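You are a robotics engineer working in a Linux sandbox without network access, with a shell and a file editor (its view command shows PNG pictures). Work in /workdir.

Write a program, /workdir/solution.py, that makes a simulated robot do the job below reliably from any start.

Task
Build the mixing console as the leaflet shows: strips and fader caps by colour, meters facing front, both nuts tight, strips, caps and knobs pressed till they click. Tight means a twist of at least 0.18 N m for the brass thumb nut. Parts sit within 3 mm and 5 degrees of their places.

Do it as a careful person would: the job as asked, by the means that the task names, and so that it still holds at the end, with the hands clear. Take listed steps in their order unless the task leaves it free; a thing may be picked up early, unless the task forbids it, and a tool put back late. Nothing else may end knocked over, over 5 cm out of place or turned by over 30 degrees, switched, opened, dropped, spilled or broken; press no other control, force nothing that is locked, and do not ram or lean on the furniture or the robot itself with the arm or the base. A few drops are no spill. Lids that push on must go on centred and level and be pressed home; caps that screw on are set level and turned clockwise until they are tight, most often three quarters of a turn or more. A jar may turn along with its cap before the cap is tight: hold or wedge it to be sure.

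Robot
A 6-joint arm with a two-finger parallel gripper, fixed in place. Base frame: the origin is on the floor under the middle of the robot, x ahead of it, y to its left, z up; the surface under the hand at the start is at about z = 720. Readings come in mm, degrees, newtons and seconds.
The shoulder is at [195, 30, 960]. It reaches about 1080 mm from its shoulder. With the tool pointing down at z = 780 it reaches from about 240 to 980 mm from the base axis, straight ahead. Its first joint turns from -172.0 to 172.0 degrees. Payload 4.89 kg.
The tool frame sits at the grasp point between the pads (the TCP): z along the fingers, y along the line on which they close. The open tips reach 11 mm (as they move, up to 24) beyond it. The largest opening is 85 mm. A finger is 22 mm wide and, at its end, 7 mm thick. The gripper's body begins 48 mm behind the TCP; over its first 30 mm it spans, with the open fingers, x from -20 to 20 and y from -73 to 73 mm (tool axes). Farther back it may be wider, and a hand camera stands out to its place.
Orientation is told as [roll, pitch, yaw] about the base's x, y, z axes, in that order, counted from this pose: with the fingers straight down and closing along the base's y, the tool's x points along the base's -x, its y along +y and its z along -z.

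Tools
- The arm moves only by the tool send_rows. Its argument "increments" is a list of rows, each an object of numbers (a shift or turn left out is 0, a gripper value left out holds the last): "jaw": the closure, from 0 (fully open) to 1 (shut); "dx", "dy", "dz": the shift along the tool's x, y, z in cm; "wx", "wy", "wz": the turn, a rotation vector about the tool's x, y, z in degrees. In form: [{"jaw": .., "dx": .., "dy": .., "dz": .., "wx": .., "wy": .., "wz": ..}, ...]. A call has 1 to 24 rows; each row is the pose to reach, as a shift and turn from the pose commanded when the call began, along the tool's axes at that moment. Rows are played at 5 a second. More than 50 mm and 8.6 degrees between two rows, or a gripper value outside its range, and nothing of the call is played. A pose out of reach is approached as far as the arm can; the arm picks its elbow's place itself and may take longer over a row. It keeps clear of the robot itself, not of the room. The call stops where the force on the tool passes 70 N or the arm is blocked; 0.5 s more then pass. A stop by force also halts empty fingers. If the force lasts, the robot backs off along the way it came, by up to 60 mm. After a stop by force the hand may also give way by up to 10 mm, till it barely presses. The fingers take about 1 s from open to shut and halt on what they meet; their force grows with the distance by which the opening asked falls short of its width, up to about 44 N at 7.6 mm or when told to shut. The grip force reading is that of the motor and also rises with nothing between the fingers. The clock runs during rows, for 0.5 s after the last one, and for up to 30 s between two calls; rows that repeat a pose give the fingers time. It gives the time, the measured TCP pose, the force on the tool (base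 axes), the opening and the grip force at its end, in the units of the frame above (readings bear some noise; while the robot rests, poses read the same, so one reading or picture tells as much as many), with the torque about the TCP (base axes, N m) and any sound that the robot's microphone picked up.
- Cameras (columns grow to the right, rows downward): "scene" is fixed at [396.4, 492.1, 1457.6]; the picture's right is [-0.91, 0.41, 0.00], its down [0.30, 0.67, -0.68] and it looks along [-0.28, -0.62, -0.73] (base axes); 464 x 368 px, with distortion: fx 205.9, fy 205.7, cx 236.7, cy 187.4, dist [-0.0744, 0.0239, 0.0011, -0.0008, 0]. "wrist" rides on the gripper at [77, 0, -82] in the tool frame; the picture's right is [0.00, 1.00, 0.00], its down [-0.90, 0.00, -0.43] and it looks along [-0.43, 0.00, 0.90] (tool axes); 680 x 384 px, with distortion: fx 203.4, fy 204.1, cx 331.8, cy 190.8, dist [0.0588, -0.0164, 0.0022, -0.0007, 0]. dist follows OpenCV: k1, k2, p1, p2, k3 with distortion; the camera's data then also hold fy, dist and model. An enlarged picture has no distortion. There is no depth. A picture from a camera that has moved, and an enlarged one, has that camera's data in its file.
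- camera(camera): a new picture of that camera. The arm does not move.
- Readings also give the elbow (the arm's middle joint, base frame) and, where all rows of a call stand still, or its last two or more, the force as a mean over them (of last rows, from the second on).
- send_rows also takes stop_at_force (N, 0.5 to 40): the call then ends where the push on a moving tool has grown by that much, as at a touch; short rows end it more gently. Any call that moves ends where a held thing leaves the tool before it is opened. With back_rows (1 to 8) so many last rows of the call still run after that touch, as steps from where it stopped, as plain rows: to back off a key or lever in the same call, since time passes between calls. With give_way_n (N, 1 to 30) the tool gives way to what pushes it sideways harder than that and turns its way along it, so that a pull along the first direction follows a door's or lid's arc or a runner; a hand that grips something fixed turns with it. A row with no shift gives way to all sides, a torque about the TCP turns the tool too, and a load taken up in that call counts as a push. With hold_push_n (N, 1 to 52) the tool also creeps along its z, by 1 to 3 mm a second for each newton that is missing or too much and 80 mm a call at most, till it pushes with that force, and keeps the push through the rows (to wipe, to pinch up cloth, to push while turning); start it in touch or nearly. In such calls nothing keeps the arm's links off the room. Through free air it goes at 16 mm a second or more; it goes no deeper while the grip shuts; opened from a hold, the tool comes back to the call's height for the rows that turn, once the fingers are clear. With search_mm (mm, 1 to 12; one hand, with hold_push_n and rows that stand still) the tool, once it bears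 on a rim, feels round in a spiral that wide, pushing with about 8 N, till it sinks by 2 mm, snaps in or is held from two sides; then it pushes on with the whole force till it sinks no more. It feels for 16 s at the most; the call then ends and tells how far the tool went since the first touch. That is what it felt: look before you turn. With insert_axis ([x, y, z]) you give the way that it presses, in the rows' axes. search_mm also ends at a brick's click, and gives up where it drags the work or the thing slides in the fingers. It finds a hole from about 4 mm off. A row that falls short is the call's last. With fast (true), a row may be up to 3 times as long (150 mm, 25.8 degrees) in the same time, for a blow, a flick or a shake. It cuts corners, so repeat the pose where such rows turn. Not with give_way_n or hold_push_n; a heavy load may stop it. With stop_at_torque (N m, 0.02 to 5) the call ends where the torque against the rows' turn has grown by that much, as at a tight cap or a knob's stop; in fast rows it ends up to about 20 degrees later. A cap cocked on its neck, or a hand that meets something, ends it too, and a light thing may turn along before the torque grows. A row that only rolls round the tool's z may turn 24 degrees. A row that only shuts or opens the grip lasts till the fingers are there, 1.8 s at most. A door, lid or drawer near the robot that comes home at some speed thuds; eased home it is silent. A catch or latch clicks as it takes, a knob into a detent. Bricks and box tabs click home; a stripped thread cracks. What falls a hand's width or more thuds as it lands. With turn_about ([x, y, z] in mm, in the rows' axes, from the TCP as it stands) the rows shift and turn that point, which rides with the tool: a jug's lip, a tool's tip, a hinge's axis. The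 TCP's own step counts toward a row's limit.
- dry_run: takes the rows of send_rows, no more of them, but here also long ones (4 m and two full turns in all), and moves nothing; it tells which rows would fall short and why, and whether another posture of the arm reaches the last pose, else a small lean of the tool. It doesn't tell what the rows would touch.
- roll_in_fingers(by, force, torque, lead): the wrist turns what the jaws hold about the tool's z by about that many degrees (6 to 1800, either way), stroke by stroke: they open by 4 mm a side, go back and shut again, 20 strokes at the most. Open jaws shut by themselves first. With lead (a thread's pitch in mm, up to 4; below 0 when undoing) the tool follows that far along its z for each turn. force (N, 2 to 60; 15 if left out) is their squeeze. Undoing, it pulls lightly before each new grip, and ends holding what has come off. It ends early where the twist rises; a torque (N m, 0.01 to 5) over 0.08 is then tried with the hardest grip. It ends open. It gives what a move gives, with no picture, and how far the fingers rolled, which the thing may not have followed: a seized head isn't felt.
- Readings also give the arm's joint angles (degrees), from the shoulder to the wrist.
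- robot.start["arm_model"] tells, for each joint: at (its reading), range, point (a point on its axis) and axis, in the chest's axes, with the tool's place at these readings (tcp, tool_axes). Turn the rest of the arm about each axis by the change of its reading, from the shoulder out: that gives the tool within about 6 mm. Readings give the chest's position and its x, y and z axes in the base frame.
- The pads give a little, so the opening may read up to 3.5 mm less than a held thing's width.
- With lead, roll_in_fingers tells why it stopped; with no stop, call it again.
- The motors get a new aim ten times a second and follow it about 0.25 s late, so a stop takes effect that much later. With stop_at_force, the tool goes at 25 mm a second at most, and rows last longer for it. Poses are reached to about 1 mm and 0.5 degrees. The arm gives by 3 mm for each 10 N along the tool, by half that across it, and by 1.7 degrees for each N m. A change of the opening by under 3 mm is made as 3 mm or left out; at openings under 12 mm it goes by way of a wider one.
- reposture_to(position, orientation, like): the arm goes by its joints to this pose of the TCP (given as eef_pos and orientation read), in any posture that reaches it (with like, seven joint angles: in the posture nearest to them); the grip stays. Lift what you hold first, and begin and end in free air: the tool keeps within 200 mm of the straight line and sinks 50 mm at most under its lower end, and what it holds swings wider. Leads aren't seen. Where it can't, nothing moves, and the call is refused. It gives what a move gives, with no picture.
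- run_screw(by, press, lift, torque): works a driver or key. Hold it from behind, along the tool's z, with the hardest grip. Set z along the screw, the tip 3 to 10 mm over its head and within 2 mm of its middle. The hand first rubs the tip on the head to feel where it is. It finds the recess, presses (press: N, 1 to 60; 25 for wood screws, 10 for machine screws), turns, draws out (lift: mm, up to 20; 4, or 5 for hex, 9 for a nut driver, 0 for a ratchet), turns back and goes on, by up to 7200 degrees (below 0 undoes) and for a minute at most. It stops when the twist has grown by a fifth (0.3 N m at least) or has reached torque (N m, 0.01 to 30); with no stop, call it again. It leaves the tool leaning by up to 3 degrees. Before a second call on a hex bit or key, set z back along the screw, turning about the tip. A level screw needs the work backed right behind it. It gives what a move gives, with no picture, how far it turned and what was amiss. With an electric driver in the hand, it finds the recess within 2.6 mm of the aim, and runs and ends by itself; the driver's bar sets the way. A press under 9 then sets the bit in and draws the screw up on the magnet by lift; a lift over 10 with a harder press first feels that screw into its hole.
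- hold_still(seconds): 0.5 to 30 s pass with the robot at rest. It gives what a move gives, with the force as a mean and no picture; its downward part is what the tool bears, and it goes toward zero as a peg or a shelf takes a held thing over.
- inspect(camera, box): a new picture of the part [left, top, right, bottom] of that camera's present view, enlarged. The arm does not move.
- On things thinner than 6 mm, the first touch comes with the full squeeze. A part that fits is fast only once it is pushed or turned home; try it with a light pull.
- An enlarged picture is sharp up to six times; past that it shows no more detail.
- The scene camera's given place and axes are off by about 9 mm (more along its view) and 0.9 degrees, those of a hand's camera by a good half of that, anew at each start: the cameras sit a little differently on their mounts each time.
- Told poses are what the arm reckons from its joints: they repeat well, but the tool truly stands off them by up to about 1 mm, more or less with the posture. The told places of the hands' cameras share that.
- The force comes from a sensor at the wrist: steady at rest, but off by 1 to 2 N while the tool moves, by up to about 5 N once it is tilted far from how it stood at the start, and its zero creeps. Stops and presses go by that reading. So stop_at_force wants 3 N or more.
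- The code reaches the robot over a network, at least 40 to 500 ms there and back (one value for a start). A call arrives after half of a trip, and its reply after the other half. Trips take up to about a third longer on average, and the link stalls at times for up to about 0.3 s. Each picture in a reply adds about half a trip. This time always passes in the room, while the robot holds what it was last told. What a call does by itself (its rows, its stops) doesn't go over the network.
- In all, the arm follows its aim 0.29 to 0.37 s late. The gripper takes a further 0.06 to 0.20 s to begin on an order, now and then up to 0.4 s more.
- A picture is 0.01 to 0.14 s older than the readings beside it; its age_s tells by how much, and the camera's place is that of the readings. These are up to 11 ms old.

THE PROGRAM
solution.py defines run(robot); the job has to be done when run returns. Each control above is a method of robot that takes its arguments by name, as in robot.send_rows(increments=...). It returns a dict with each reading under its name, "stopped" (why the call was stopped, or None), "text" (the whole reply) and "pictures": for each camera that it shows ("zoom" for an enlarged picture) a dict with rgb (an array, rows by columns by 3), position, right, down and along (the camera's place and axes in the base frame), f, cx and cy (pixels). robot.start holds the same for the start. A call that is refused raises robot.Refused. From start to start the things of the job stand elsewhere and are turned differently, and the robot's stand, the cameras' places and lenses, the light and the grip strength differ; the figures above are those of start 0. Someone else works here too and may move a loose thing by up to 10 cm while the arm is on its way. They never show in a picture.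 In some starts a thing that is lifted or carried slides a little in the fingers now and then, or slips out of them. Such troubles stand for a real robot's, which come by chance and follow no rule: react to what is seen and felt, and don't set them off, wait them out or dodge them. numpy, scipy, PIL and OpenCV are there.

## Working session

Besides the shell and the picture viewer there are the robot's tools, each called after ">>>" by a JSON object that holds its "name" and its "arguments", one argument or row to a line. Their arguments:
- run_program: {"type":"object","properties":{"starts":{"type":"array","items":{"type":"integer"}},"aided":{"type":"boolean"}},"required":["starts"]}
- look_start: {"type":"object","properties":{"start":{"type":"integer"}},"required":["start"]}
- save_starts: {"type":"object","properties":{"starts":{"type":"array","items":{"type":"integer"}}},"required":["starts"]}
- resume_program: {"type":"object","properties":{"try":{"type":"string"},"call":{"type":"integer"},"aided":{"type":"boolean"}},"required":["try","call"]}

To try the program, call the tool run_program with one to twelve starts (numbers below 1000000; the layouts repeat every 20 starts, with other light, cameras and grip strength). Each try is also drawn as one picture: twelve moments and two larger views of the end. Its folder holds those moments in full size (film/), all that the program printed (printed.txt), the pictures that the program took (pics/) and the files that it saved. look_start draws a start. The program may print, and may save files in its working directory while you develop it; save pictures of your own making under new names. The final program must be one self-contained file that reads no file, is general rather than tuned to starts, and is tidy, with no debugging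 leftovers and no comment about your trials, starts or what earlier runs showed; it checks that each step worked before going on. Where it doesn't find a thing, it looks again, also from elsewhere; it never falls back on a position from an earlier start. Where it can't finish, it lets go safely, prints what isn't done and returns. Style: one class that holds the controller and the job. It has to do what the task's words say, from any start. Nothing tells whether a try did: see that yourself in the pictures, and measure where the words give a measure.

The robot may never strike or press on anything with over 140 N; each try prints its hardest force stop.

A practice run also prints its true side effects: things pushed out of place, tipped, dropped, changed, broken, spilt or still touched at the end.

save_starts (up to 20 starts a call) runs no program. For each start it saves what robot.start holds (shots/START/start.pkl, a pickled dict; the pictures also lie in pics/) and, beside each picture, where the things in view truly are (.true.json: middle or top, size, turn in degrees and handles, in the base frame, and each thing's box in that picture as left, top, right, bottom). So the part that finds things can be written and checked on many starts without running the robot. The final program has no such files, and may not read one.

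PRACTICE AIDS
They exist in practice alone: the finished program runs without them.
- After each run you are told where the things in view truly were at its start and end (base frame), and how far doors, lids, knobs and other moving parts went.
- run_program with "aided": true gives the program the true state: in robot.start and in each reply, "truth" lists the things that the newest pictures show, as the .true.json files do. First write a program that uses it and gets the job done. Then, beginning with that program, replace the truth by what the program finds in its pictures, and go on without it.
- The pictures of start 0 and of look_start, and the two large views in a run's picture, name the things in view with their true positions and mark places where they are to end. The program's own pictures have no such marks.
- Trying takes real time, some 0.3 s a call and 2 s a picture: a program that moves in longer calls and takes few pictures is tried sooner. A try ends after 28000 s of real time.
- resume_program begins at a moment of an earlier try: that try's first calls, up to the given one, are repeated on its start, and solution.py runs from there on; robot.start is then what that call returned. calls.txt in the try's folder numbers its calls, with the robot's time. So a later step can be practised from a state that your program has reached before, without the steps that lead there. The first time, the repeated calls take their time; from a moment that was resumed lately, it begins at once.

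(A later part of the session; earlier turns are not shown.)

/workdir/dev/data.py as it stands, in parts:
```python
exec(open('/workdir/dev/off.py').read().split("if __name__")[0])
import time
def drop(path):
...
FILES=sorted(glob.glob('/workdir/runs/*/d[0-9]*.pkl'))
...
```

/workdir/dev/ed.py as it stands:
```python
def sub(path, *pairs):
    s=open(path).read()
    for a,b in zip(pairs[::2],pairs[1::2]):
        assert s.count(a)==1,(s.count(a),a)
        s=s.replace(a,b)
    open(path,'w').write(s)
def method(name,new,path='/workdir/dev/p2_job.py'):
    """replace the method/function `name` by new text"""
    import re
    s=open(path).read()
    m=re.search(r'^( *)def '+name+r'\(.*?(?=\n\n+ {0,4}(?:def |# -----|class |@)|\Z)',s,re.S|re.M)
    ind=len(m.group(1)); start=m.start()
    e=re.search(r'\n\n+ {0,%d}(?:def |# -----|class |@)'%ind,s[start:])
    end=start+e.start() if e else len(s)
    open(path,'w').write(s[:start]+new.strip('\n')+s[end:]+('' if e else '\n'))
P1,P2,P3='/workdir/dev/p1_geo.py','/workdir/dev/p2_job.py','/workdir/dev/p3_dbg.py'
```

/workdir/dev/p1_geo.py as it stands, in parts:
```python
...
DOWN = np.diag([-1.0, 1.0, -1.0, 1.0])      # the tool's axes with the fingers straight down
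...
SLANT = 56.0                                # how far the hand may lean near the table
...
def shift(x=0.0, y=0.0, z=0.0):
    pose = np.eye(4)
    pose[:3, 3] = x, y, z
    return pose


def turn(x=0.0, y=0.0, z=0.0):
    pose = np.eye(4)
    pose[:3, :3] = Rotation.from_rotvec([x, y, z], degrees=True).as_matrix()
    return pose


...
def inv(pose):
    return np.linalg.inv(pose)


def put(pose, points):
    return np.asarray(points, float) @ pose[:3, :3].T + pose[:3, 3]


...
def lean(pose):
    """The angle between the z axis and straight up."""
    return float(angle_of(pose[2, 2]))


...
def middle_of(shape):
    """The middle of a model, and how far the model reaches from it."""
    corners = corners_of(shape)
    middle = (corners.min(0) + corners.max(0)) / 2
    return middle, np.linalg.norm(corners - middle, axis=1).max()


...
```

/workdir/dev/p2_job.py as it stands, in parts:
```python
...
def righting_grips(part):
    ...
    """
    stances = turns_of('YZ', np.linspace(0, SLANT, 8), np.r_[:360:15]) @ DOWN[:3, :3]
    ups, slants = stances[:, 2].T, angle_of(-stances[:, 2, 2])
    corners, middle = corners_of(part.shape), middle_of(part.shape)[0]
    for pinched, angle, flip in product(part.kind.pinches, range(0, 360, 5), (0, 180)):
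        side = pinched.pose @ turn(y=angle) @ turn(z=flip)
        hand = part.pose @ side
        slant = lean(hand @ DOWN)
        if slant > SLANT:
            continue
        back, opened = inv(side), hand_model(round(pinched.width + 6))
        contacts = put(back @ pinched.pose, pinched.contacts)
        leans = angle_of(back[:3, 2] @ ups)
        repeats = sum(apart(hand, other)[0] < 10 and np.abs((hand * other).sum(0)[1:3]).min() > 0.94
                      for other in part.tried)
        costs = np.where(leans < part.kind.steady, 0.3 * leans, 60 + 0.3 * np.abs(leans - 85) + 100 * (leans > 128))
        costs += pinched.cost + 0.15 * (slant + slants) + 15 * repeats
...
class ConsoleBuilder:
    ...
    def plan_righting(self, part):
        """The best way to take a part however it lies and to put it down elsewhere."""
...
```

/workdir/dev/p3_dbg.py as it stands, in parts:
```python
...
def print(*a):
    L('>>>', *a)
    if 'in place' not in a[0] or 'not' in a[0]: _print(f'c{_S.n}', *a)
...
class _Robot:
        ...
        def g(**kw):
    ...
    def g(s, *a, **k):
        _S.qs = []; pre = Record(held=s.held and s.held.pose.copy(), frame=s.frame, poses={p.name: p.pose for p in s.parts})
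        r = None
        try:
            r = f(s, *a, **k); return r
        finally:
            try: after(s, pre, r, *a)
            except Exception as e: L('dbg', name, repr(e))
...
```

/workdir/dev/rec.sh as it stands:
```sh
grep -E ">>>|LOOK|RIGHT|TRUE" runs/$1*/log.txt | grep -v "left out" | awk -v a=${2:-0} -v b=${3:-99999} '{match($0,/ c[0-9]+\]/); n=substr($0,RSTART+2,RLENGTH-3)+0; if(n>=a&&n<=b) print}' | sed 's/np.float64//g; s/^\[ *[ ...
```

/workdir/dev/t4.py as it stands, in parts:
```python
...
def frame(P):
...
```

>>> {"name": "run_program", "arguments": {
  "starts": [56,57,58,59,60,61],
  "aided": true
}}

```text
start 56: the program ran to its end; ended at 344 s after 133 calls; force stops 0; side effects: none; picture: runs/024_start56/film.png
truly, at the start (base frame, mm): meter bridge middle [747.0, -508.0, 769.0], turned -90.0 degrees; red channel strip middle [637.0, 65.0, 770.0], turned -90.0 degrees; yellow channel strip middle [649.0, -35.0, 770.0], turned -90.0 degrees; green channel strip middle [637.0, 165.0, 770.0], turned -90.0 degrees; blue channel strip middle [649.0, 15.0, 770.0], turned -90.0 degrees; white main strip middle [637.0, 115.0, 769.0], turned -90.0 degrees; brass thumb nut middle [682.0, -445.0, 755.0], turned -90.0 degrees; brass thumb nut middle [682.0, -515.0, 755.0], turned -90.0 degrees; red fader cap middle [565.0, -505.0, 754.0], turned -102.0 degrees; yellow fader cap middle [565.0, -405.0, 754.0], turned -96.0 degrees; green fader cap middle [565.0, -605.0, 754.0], turned -90.0 degrees; blue fader cap middle [565.0, -455.0, 754.0], turned -84.0 degrees; white fader cap middle [565.0, -555.0, 754.0], turned -78.0 degrees; gain knob middle [625.0, -410.0, 755.0], turned -90.0 degrees; gain knob middle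 [625.0, -460.0, 755.0], turned -40.0 degrees; gain knob middle [625.0, -510.0, 755.0], turned 10.0 degrees
truly, at the end (base frame, mm): meter bridge middle [696.0, -220.0, 807.0], turned -90.0 degrees; red channel strip middle [637.0, 65.0, 770.0], turned -90.0 degrees; yellow channel strip middle [649.0, -35.0, 770.0], turned -90.0 degrees; green channel strip middle [637.0, 165.0, 770.0], turned -90.0 degrees; blue channel strip middle [649.0, 15.0, 770.0], turned -90.0 degrees; white main strip middle [637.0, 115.0, 769.0], turned -90.0 degrees; brass thumb nut middle [682.0, -445.0, 755.0], turned -90.0 degrees; brass thumb nut middle [682.0, -515.0, 755.0], turned -90.0 degrees; red fader cap middle [565.0, -505.0, 754.0], turned -102.0 degrees; yellow fader cap middle [565.0, -405.0, 754.0], turned -96.0 degrees; green fader cap middle [565.0, -605.0, 754.0], turned -90.0 degrees; blue fader cap middle [565.0, -455.0, 754.0], turned -84.0 degrees; white fader cap middle [565.0, -555.0, 754.0], turned -78.0 degrees; gain knob middle [625.0, -410.0, 755.0], turned -90.0 degrees; gain knob middle [625.0, -460.0, 755.0], turned -40.0 degrees; gain knob middle [625.0, -510.0, 755.0], turned 10.0 degrees
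c50 meter bridge: TEST DROP
c133 not done: red strip, yellow strip, green strip, blue strip, white strip, left nut, right nut, red fader cap, yellow fader cap, green fader cap, blue fader cap, white fader cap, knob of the red strip, knob of the yellow strip, knob of the green strip, knob of the blue strip
clock 344.2 calls 133 cpu 128 real 433

start 57: the program ran to its end; ended at 236 s after 102 calls; force stops 0; side effects: none; picture: runs/024_start57/film.png
truly, at the start (base frame, mm): meter bridge middle [747.0, -458.0, 769.0], turned -90.0 degrees; red channel strip middle [637.0, 115.0, 770.0], turned -90.0 degrees; yellow channel strip middle [649.0, 15.0, 770.0], turned -90.0 degrees; green channel strip middle [637.0, 215.0, 770.0], turned -90.0 degrees; blue channel strip middle [649.0, 65.0, 770.0], turned -90.0 degrees; white main strip middle [637.0, 165.0, 769.0], turned -90.0 degrees; brass thumb nut middle [682.0, -395.0, 755.0], turned -90.0 degrees; brass thumb nut middle [682.0, -465.0, 755.0], turned -90.0 degrees; red fader cap middle [565.0, -455.0, 754.0], turned -102.0 degrees; yellow fader cap middle [565.0, -355.0, 754.0], turned -96.0 degrees; green fader cap middle [565.0, -555.0, 754.0], turned -90.0 degrees; blue fader cap middle [565.0, -405.0, 754.0], turned -84.0 degrees; white fader cap middle [565.0, -505.0, 754.0], turned -78.0 degrees; gain knob middle [625.0, -360.0, 755.0], turned -90.0 degrees; gain knob middle [625.0, -410.0, 755.0], turned -40.0 degrees; gain knob middle [625.0, -460.0, 755.0], turned 10.0 degrees
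truly, at the end (base frame, mm): meter bridge middle [697.0, -170.0, 807.0], turned -90.0 degrees; red channel strip middle [637.0, 115.0, 770.0], turned -90.0 degrees; yellow channel strip middle [649.0, 15.0, 770.0], turned -90.0 degrees; green channel strip middle [637.0, 215.0, 770.0], turned -90.0 degrees; blue channel strip middle [649.0, 65.0, 770.0], turned -90.0 degrees; white main strip middle [637.0, 165.0, 769.0], turned -90.0 degrees; brass thumb nut middle [682.0, -395.0, 755.0], turned -90.0 degrees; brass thumb nut middle [682.0, -465.0, 755.0], turned -90.0 degrees; red fader cap middle [565.0, -455.0, 754.0], turned -102.0 degrees; yellow fader cap middle [565.0, -355.0, 754.0], turned -96.0 degrees; green fader cap middle [565.0, -555.0, 754.0], turned -90.0 degrees; blue fader cap middle [565.0, -405.0, 754.0], turned -84.0 degrees; white fader cap middle [565.0, -505.0, 754.0], turned -78.0 degrees; gain knob middle [625.0, -360.0, 755.0], turned -90.0 degrees; gain knob middle [625.0, -410.0, 755.0], turned -40.0 degrees; gain knob middle [625.0, -460.0, 755.0], turned 10.0 degrees
c57 meter bridge: TEST DROP
c102 not done: red strip, yellow strip, green strip, blue strip, white strip, left nut, right nut, red fader cap, yellow fader cap, green fader cap, blue fader cap, white fader cap, knob of the red strip, knob of the yellow strip, knob of the green strip, knob of the blue strip
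clock 235.8 calls 102 cpu 98 real 355

start 58: the program ran to its end; ended at 1237 s after 326 calls; force stops 0; side effects: none; picture: runs/024_start58/film.png
truly, at the start (base frame, mm): meter bridge middle [797.0, -508.0, 769.0], turned -90.0 degrees; red channel strip middle [687.0, 65.0, 770.0], turned -90.0 degrees; yellow channel strip middle [699.0, -35.0, 770.0], turned -90.0 degrees; green channel strip middle [687.0, 165.0, 770.0], turned -90.0 degrees; blue channel strip middle [699.0, 15.0, 770.0], turned -90.0 degrees; white main strip middle [687.0, 115.0, 769.0], turned -90.0 degrees; brass thumb nut middle [732.0, -445.0, 755.0], turned -90.0 degrees; brass thumb nut middle [732.0, -515.0, 755.0], turned -90.0 degrees; red fader cap middle [615.0, -505.0, 754.0], turned -102.0 degrees; yellow fader cap middle [615.0, -405.0, 754.0], turned -96.0 degrees; green fader cap middle [615.0, -605.0, 754.0], turned -90.0 degrees; blue fader cap middle [615.0, -455.0, 754.0], turned -84.0 degrees; white fader cap middle [615.0, -555.0, 754.0], turned -78.0 degrees; gain knob middle [675.0, -410.0, 755.0], turned -90.0 degrees; gain knob middle [675.0, -460.0, 755.0], turned -40.0 degrees; gain knob middle [675.0, -510.0, 755.0], turned 10.0 degrees
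truly, at the end (base frame, mm): meter bridge middle [850.0, -316.0, 766.0], turned -90.0 degrees; red channel strip middle [687.0, 65.0, 770.0], turned -90.0 degrees; yellow channel strip middle [699.0, -35.0, 770.0], turned -90.0 degrees; green channel strip middle [687.0, 165.0, 770.0], turned -90.0 degrees; blue channel strip middle [699.0, 15.0, 770.0], turned -90.0 degrees; white main strip middle [687.0, 115.0, 769.0], turned -90.0 degrees; brass thumb nut middle [732.0, -445.0, 755.0], turned -90.0 degrees; brass thumb nut middle [732.0, -515.0, 755.0], turned -90.0 degrees; red fader cap middle [615.0, -505.0, 754.0], turned -102.0 degrees; yellow fader cap middle [615.0, -405.0, 754.0], turned -96.0 degrees; green fader cap middle [615.0, -605.0, 754.0], turned -90.0 degrees; blue fader cap middle [615.0, -455.0, 754.0], turned -84.0 degrees; white fader cap middle [615.0, -555.0, 754.0], turned -78.0 degrees; gain knob middle [675.0, -410.0, 755.0], turned -90.0 degrees; gain knob middle [675.0, -460.0, 755.0], turned -40.0 degrees; gain knob middle [675.0, -510.0, 755.0], turned 10.0 degrees
c49 meter bridge: TEST DROP
c83 meter bridge: the fingers cannot get at it
c108 meter bridge: the fingers cannot get at it
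c132 meter bridge: the fingers cannot get at it
c156 meter bridge: the fingers cannot get at it
c180 meter bridge: the fingers cannot get at it
c204 meter bridge: the fingers cannot get at it
c228 meter bridge: the fingers cannot get at it
c252 meter bridge: the fingers cannot get at it
c276 meter bridge: the fingers cannot get at it
c300 meter bridge: the fingers cannot get at it
c324 meter bridge: the fingers cannot get at it
c325 stopped: the meter bridge was tried too often
c326 not done: red strip, yellow strip, green strip, blue strip, white strip, meter bridge, left nut, right nut, red fader cap, yellow fader cap, green fader cap, blue fader cap, white fader cap, knob of the red strip, knob of the yellow strip, knob of the green strip, knob of the blue strip
clock 1237.1 calls 326 cpu 1570 real 2160

start 59: the program ran to its end; ended at 354 s after 130 calls; force stops 0; side effects: none; picture: runs/024_start59/film.png
truly, at the start (base frame, mm): meter bridge middle [747.0, -558.0, 769.0], turned -90.0 degrees; red channel strip middle [637.0, 15.0, 770.0], turned -90.0 degrees; yellow channel strip middle [649.0, -85.0, 770.0], turned -90.0 degrees; green channel strip middle [637.0, 115.0, 770.0], turned -90.0 degrees; blue channel strip middle [649.0, -35.0, 770.0], turned -90.0 degrees; white main strip middle [637.0, 65.0, 769.0], turned -90.0 degrees; brass thumb nut middle [682.0, -495.0, 755.0], turned -90.0 degrees; brass thumb nut middle [682.0, -565.0, 755.0], turned -90.0 degrees; red fader cap middle [565.0, -555.0, 754.0], turned -102.0 degrees; yellow fader cap middle [565.0, -455.0, 754.0], turned -96.0 degrees; green fader cap middle [565.0, -655.0, 754.0], turned -90.0 degrees; blue fader cap middle [565.0, -505.0, 754.0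], turned -84.0 degrees; white fader cap middle [565.0, -605.0, 754.0], turned -78.0 degrees; gain knob middle [625.0, -460.0, 755.0], turned -90.0 degrees; gain knob middle [625.0, -510.0, 755.0], turned -40.0 degrees; gain knob middle [625.0, -560.0, 755.0], turned 10.0 degrees
truly, at the end (base frame, mm): meter bridge middle [697.0, -271.0, 807.0], turned -90.0 degrees; red channel strip middle [637.0, 15.0, 770.0], turned -90.0 degrees; yellow channel strip middle [649.0, -85.0, 770.0], turned -90.0 degrees; green channel strip middle [637.0, 115.0, 770.0], turned -90.0 degrees; blue channel strip middle [649.0, -35.0, 770.0], turned -90.0 degrees; white main strip middle [637.0, 65.0, 769.0], turned -90.0 degrees; brass thumb nut middle [682.0, -495.0, 755.0], turned -90.0 degrees; brass thumb nut middle [682.0, -565.0, 755.0], turned -90.0 degrees; red fader cap middle [565.0, -555.0, 754.0], turned -102.0 degrees; yellow fader cap middle [565.0, -455.0, 754.0], turned -96.0 degrees; green fader cap middle [565.0, -655.0, 754.0], turned -90.0 degrees; blue fader cap middle [565.0, -505.0, 754.0], turned -84.0 degrees; white fader cap middle [565.0, -605.0, 754.0], turned -78.0 degrees; gain knob middle [625.0, -460.0, 755.0], turned -90.0 degrees; gain knob middle [625.0, -510.0, 755.0], turned -40.0 degrees; gain knob middle [625.0, -560.0, 755.0], turned 10.0 degrees
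c49 meter bridge: TEST DROP
c130 not done: red strip, yellow strip, green strip, blue strip, white strip, left nut, right nut, red fader cap, yellow fader cap, green fader cap, blue fader cap, white fader cap, knob of the red strip, knob of the yellow strip, knob of the green strip, knob of the blue strip
clock 353.9 calls 130 cpu 143 real 469

start 60: the program ran to its end; ended at 305 s after 133 calls; force stops 0; side effects: none; picture: runs/024_start60/film.png
truly, at the start (base frame, mm): meter bridge middle [747.0, -458.0, 769.0], turned -90.0 degrees; red channel strip middle [637.0, 115.0, 770.0], turned -90.0 degrees; yellow channel strip middle [649.0, 15.0, 770.0], turned -90.0 degrees; green channel strip middle [637.0, 215.0, 770.0], turned -90.0 degrees; blue channel strip middle [649.0, 65.0, 770.0], turned -90.0 degrees; white main strip middle [637.0, 165.0, 769.0], turned -90.0 degrees; brass thumb nut middle [682.0, -395.0, 755.0], turned -90.0 degrees; brass thumb nut middle [682.0, -465.0, 755.0], turned -90.0 degrees; red fader cap middle [565.0, -455.0, 754.0], turned -102.0 degrees; yellow fader cap middle [565.0, -355.0, 754.0], turned -96.0 degrees; green fader cap middle [565.0, -555.0, 754.0], turned -90.0 degrees; blue fader cap middle [565.0, -405.0, 754.0], turned -84.0 degrees; white fader cap middle [565.0, -505.0, 754.0], turned -78.0 degrees; gain knob middle [625.0, -360.0, 755.0], turned -90.0 degrees; gain knob middle [625.0, -410.0, 755.0], turned -40.0 degrees; gain knob middle [625.0, -460.0, 755.0], turned 10.0 degrees
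truly, at the end (base frame, mm): meter bridge middle [697.0, -170.0, 807.0], turned -90.0 degrees; red channel strip middle [637.0, 115.0, 770.0], turned -90.0 degrees; yellow channel strip middle [649.0, 15.0, 770.0], turned -90.0 degrees; green channel strip middle [637.0, 215.0, 770.0], turned -90.0 degrees; blue channel strip middle [649.0, 65.0, 770.0], turned -90.0 degrees; white main strip middle [637.0, 165.0, 769.0], turned -90.0 degrees; brass thumb nut middle [682.0, -395.0, 755.0], turned -90.0 degrees; brass thumb nut middle [682.0, -465.0, 755.0], turned -90.0 degrees; red fader cap middle [565.0, -455.0, 754.0], turned -102.0 degrees; yellow fader cap middle [565.0, -355.0, 754.0], turned -96.0 degrees; green fader cap middle [565.0, -555.0, 754.0], turned -90.0 degrees; blue fader cap middle [565.0, -405.0, 754.0], turned -84.0 degrees; white fader cap middle [565.0, -505.0, 754.0], turned -78.0 degrees; gain knob middle [625.0, -360.0, 755.0], turned -90.0 degrees; gain knob middle [625.0, -410.0, 755.0], turned -40.0 degrees; gain knob middle [625.0, -460.0, 755.0], turned 10.0 degrees
c50 meter bridge: TEST DROP
c133 not done: red strip, yellow strip, green strip, blue strip, white strip, left nut, right nut, red fader cap, yellow fader cap, green fader cap, blue fader cap, white fader cap, knob of the red strip, knob of the yellow strip, knob of the green strip, knob of the blue strip
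clock 304.9 calls 133 cpu 121 real 430

start 61: the program ran to its end; ended at 1314 s after 327 calls; force stops 0; side effects: none; picture: runs/024_start61/film.png
truly, at the start (base frame, mm): meter bridge middle [697.0, -558.0, 769.0], turned -90.0 degrees; red channel strip middle [587.0, 15.0, 770.0], turned -90.0 degrees; yellow channel strip middle [599.0, -85.0, 770.0], turned -90.0 degrees; green channel strip middle [587.0, 115.0, 770.0], turned -90.0 degrees; blue channel strip middle [599.0, -35.0, 770.0], turned -90.0 degrees; white main strip middle [587.0, 65.0, 769.0], turned -90.0 degrees; brass thumb nut middle [632.0, -495.0, 755.0], turned -90.0 degrees; brass thumb nut middle [632.0, -565.0, 755.0], turned -90.0 degrees; red fader cap middle [515.0, -555.0, 754.0], turned -102.0 degrees; yellow fader cap middle [515.0, -455.0, 754.0], turned -96.0 degrees; green fader cap middle [515.0, -655.0, 754.0], turned -90.0 degrees; blue fader cap middle [515.0, -505.0, 754.0], turned -84.0 degrees; white fader cap middle [515.0, -605.0, 754.0], turned -78.0 degrees; gain knob middle [575.0, -460.0, 755.0], turned -90.0 degrees; gain knob middle [575.0, -510.0, 755.0], turned -40.0 degrees; gain knob middle [575.0, -560.0, 755.0], turned 10.0 degrees
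truly, at the end (base frame, mm): meter bridge middle [751.0, -339.0, 766.0], turned -90.0 degrees; red channel strip middle [587.0, 15.0, 770.0], turned -90.0 degrees; yellow channel strip middle [599.0, -85.0, 770.0], turned -90.0 degrees; green channel strip middle [587.0, 115.0, 770.0], turned -90.0 degrees; blue channel strip middle [599.0, -35.0, 770.0], turned -90.0 degrees; white main strip middle [587.0, 65.0, 769.0], turned -90.0 degrees; brass thumb nut middle [632.0, -495.0, 755.0], turned -90.0 degrees; brass thumb nut middle [632.0, -565.0, 755.0], turned -90.0 degrees; red fader cap middle [515.0, -555.0, 754.0], turned -102.0 degrees; yellow fader cap middle [515.0, -455.0, 754.0], turned -96.0 degrees; green fader cap middle [515.0, -655.0, 754.0], turned -90.0 degrees; blue fader cap middle [515.0, -505.0, 754.0], turned -84.0 degrees; white fader cap middle [515.0, -605.0, 754.0], turned -78.0 degrees; gain knob middle [575.0, -460.0, 755.0], turned -90.0 degrees; gain knob middle [575.0, -510.0, 755.0], turned -40.0 degrees; gain knob middle [575.0, -560.0, 755.0], turned 10.0 degrees
c50 meter bridge: TEST DROP
c84 meter bridge: the fingers cannot get at it
c109 meter bridge: the fingers cannot get at it
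c133 meter bridge: the fingers cannot get at it
c157 meter bridge: the fingers cannot get at it
c181 meter bridge: the fingers cannot get at it
c205 meter bridge: the fingers cannot get at it
c229 meter bridge: the fingers cannot get at it
c253 meter bridge: the fingers cannot get at it
c277 meter bridge: the fingers cannot get at it
c301 meter bridge: the fingers cannot get at it
c325 meter bridge: the fingers cannot get at it
c326 stopped: the meter bridge was tried too often
c327 not done: red strip, yellow strip, green strip, blue strip, white strip, meter bridge, left nut, right nut, red fader cap, yellow fader cap, green fader cap, blue fader cap, white fader cap, knob of the red strip, knob of the yellow strip, knob of the green strip, knob of the blue strip
clock 1314.0 calls 327 cpu 1050 real 1647
```

```bash
cd /workdir; for s in 56 57 58 59 60 61; do echo "== $s"; bash dev/rec.sh 024_start$s 40 135 175 | grep -vE "LOOK.* 70 " | grep -E "RIGHT|LOOK|>>>|tilt [1-9]" | head -9 | sed 's/meter bridge//'; done
```

```text
== 56
c48] TRUE  [767.0, -390.0, 766.0] yaw -9.0 tilt 95 [745.0, 786.0]
c50] >>> : TEST DROP
c75] LOOK  [ 768. -390.  766.] 15 [(0.7, (0.84), [747.81, -386.96, 768.51, 0.05, 94.84, -8.59], 95)]
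c75] RIGHT  lean 95 w41.3 open+10 cost 66/66 pickslant 5 placeslant 56 lean-> 34 drop -27.3 at [ 421. -396.  732.] tcp [-25.   0.  21.]
c82] TRUE  [767.0, -390.0, 775.0] yaw -9.0 tilt 95 [754.0, 796.0]
c83] TRUE  [609.0, -399.0, 820.0] yaw -145.0 tilt 69 [791.0, 850.0]
c84] TRUE  [470.0, -380.0, 797.0] yaw 78.0 tilt 43 [766.0, 827.0]
c85] TRUE  [431.0, -389.0, 781.0] yaw 30.0 tilt 34 [752.0, 809.0]
c86] TRUE  [431.0, -389.0, 756.0] yaw 30.0 tilt 34 [727.0, 785.0]
== 57
c57] >>> : TEST DROP
c82] LOOK  [ 743. -339.  770.] 15 [(0.77, (0.91), [743.42, -338.6, 749.12, -0.03, -0.08, -0.77], 0), (0.18, (-0.34), [756.5, -384.39, 823.74, 16.08, -169.74, 169.0
c99] >>> : in place
c102] >>> not done: red strip, yellow strip, green strip, blue strip, white strip, left nut, right nut, red fader cap, yellow fader cap, green fader cap, blue fader cap, white
== 58
c47] TRUE  [844.0, -316.0, 771.0] yaw -2.0 tilt 145 [739.0, 802.0]
c48] TRUE  [850.0, -316.0, 766.0] yaw 0.0 tilt 146 [738.0, 795.0]
c49] >>> : TEST DROP
c83] LOOK  [ 850. -317.  766.] 15 [(0.7, (0.7), [861.12, -316.56, 783.48, 0.4, -146.17, -0.21], 146), (0.7, (0.7), [861.12, -316.56, 783.48, 0.4, -146.17, -0.21], 
c83] >>> : the fingers cannot get at it
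c108] LOOK  [ 850. -317.  766.] 15 [(0.65, (0.58), [861.21, -316.49, 783.5, 0.15, -146.08, -0.03], 146), (0.65, (0.58), [861.21, -316.51, 783.5, 0.18, -146.09, -0.
c108] >>> : the fingers cannot get at it
c132] LOOK  [ 850. -317.  766.] 15 [(0.65, (0.58), [861.12, -316.75, 783.75, 0.54, -146.22, -0.31], 146), (0.65, (0.58), [861.12, -316.72, 783.75, 0.53, -146.22, -
c132] >>> : the fingers cannot get at it
== 59
c47] TRUE  [770.0, -400.0, 766.0] yaw 6.0 tilt 95 [745.0, 786.0]
c49] >>> : TEST DROP
c74] LOOK  [ 770. -401.  766.] 15 [(0.74, (0.91), [749.56, -403.07, 767.67, -0.01, 94.42, 6.27], 94)]
c74] RIGHT  lean 94 w41.3 open+10 cost 66/66 pickslant 4 placeslant 56 lean-> 34 drop -27.3 at [ 458. -440.  732.] tcp [-25.  -2.  21.]
c82] TRUE  [771.0, -401.0, 815.0] yaw 6.0 tilt 95 [794.0, 836.0]
c83] TRUE  [470.0, -441.0, 784.0] yaw 0.0 tilt 35 [755.0, 812.0]
c84] TRUE  [471.0, -439.0, 757.0] yaw 0.0 tilt 34 [728.0, 785.0]
c85] TRUE  [471.0, -439.0, 748.0] yaw 0.0 tilt 34 [720.0, 776.0]
c86] TRUE  [468.0, -439.0, 748.0] yaw 0.0 tilt 28 [720.0, 775.0]
== 60
c48] TRUE  [767.0, -284.0, 766.0] yaw -2.0 tilt 95 [745.0, 786.0]
c50] >>> : TEST DROP
c75] LOOK  [ 767. -284.  765.] 15 [(0.74, (0.93), [746.2, -282.75, 767.33, 0.08, 94.67, -2.39], 95)]
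c75] RIGHT  lean 95 w41.3 open+10 cost 66/66 pickslant 5 placeslant 56 lean-> 34 drop -27.3 at [ 420. -305.  731.] tcp [-25.   0.  21.]
c82] TRUE  [767.0, -284.0, 794.0] yaw -2.0 tilt 95 [774.0, 815.0]
c83] TRUE  [610.0, -300.0, 823.0] yaw -142.0 tilt 69 [794.0, 852.0]
c84] TRUE  [469.0, -289.0, 824.0] yaw 79.0 tilt 43 [794.0, 854.0]
c85] TRUE  [430.0, -300.0, 780.0] yaw 30.0 tilt 34 [751.0, 809.0]
c86] TRUE  [430.0, -300.0, 756.0] yaw 30.0 tilt 34 [727.0, 785.0]
== 61
c48] TRUE  [751.0, -339.0, 766.0] yaw 0.0 tilt 148 [738.0, 794.0]
c50] >>> : TEST DROP
c84] LOOK  [ 751. -339.  766.] 15 [(0.69, (0.61), [761.59, -339.19, 783.86, 0.18, -148.45, -0.05], 148)]
c84] >>> : the fingers cannot get at it
c109] LOOK  [ 751. -339.  766.] 15 [(0.72, (0.67), [761.6, -339.17, 783.88, 0.08, -148.31, 0.03], 148), (0.72, (0.67), [761.6, -339.16, 783.87, 0.09, -148.31, 0.02
c109] >>> : the fingers cannot get at it
c133] LOOK  [ 751. -339.  767.] 15 [(0.73, (0.71), [761.51, -339.06, 783.47, 0.2, -148.28, -0.08], 148), (0.73, (0.71), [761.51, -339.08, 783.47, 0.22, -148.28, -0
c133] >>> : the fingers cannot get at it
```

```bash
cd /workdir; python3 - <<'E'
import sys; sys.path.insert(0,'dev')
from ed import *
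sub(P2,"if slant > SLANT:","if slant > SLANT + 12:")
E
cat > /tmp/b2.py <<'E'
import sys; sys.path.insert(0,'/workdir/dev')
from data import *
b,part,V,point,T=drop(FILES[81]); middle=middle_of(part.shape)[0]
for fx,fy in eval(sys.argv[1]):
  d=shift(fx-b.frame[0,3],fy-b.frame[1,3]); b.site=d@b.site; b.frame=d@b.frame
  for p in b.parts:
    if p.pose is not None: p.pose=d@p.pose
  for y in (-100,-20,):
    for a in (140,146,152,160):
        part.pose=b.site@shift(170,y,18.5)@turn(y=-a)@shift(*-middle)
        try:
            plan,place=b.plan_righting(part); g=plan.grip; hand=part.pose@g.pose; end=place@inv(g.pose)
            msg='w%.1f open+%d cost %.0f/%.0f pickslant %.0f placeslant %.0f lean-> %.0f at %s tcp %s'%(g.width,plan.opening-g.width,g.cost,plan.cost,lean(hand@DOWN),lean(place@DOWN),lean(end),put(inv(b.site),end[:3,3]).round(),g.pose[:3,3].round())
        except RuntimeError as e: msg=str(e)
        print(fx,fy,y,a,msg,flush=True)
E
python3 /tmp/b2.py "[(480,-170)]" > /tmp/o1 & python3 /tmp/b2.py "[(680,-220)]"; wait; cat /tmp/o1
```

```text
680 -220 -100 140 w5.2 open+10 cost 115/115 pickslant 50 placeslant 56 lean-> 34 at [-210. -196.  -17.] tcp [ 28. -87.   3.]
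680 -220 -100 146 w5.2 open+10 cost 118/118 pickslant 56 placeslant 56 lean-> 34 at [-210. -196.  -17.] tcp [ 28. -89.   3.]
680 -220 -100 152 w5.2 open+10 cost 120/120 pickslant 64 placeslant 56 lean-> 37 at [-172. -350.  -15.] tcp [ 28. -87.   3.]
680 -220 -100 160 the fingers cannot get at it
680 -220 -20 140 w5.2 open+10 cost 115/115 pickslant 50 placeslant 56 lean-> 34 at [ 24. 240.  11.] tcp [28. 87.  3.]
680 -220 -20 146 w5.2 open+10 cost 152/152 pickslant 65 placeslant 56 lean-> 37 at [ 98. 228.  34.] tcp [ 16. -97.   3.]
680 -220 -20 152 w5.2 open+5 cost 151/154 pickslant 67 placeslant 56 lean-> 37 at [-168.  -93.    1.] tcp [  15. -101.    3.]
680 -220 -20 160 the fingers cannot get at it
480 -170 -100 140 w5.2 open+10 cost 115/115 pickslant 50 placeslant 56 lean-> 34 at [-210. -216.  -17.] tcp [ 28. -87.   3.]
480 -170 -100 146 w5.2 open+10 cost 116/116 pickslant 56 placeslant 56 lean-> 34 at [-210. -216.  -17.] tcp [ 28. -87.   3.]
480 -170 -100 152 w5.2 open+10 cost 117/117 pickslant 62 placeslant 56 lean-> 34 at [-210. -216.  -17.] tcp [ 28. -81.   3.]
480 -170 -100 160 the fingers cannot get at it
480 -170 -20 140 w5.2 open+10 cost 120/120 pickslant 53 placeslant 56 lean-> 37 at [-209. -116.  -14.] tcp [ 26. -91.   3.]
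480 -170 -20 146 w5.2 open+10 cost 152/152 pickslant 65 placeslant 56 lean-> 37 at [ 34. 202.  34.] tcp [ 16. -97.   3.]
480 -170 -20 152 w5.2 open+5 cost 151/154 pickslant 67 placeslant 56 lean-> 37 at [ 33. 202.  29.] tcp [  15. -101.    3.]
480 -170 -20 160 the fingers cannot get at it
```

```bash
cd /workdir; ls; ls dev; wc -l dev/p1_geo.py dev/p2_job.py; cat dev/mk.sh
```

```text
__pycache__
dev
pics
runs
shots
solution.py
start0
E0.npy
adj.py
aid.py
ba.py
base.py
c0.npy
data.py
e1.py
e10.py
e2.py
e3.py
e4.py
e5.py
e6.py
e7.py
e8.py
e9.py
ed.py
f1.py
fall.sh
k2.py
k4.py
m1.py
m2.py
m3.py
mk.sh
mkd.py
mkdrop.sh
mont.py
off.py
p1_geo.py
p1_v1.py
p1_v2.py
p2_job.py
p2_v1.py
p2_v2.py
p3_dbg.py
r1.py
rall.sh
rec.sh
seg.sh
show.py
t1.py
t2.py
t3.py
t4.py
t5.py
t6.py
x_data.py
x_data2.py
x_drop.py
x_dry.py
x_only.py
x_probe.py
  729 dev/p1_geo.py
  879 dev/p2_job.py
 1608 total
#!/bin/bash
cd /workdir; if [ "$1" = final ]; then cat dev/p1_geo.py dev/p2_job.py > solution.py; else cat dev/p1_geo.py dev/p2_job.py dev/p3_dbg.py "$@" > solution.py; fi
python3 -m py_compile solution.py && wc -l solution.py
```

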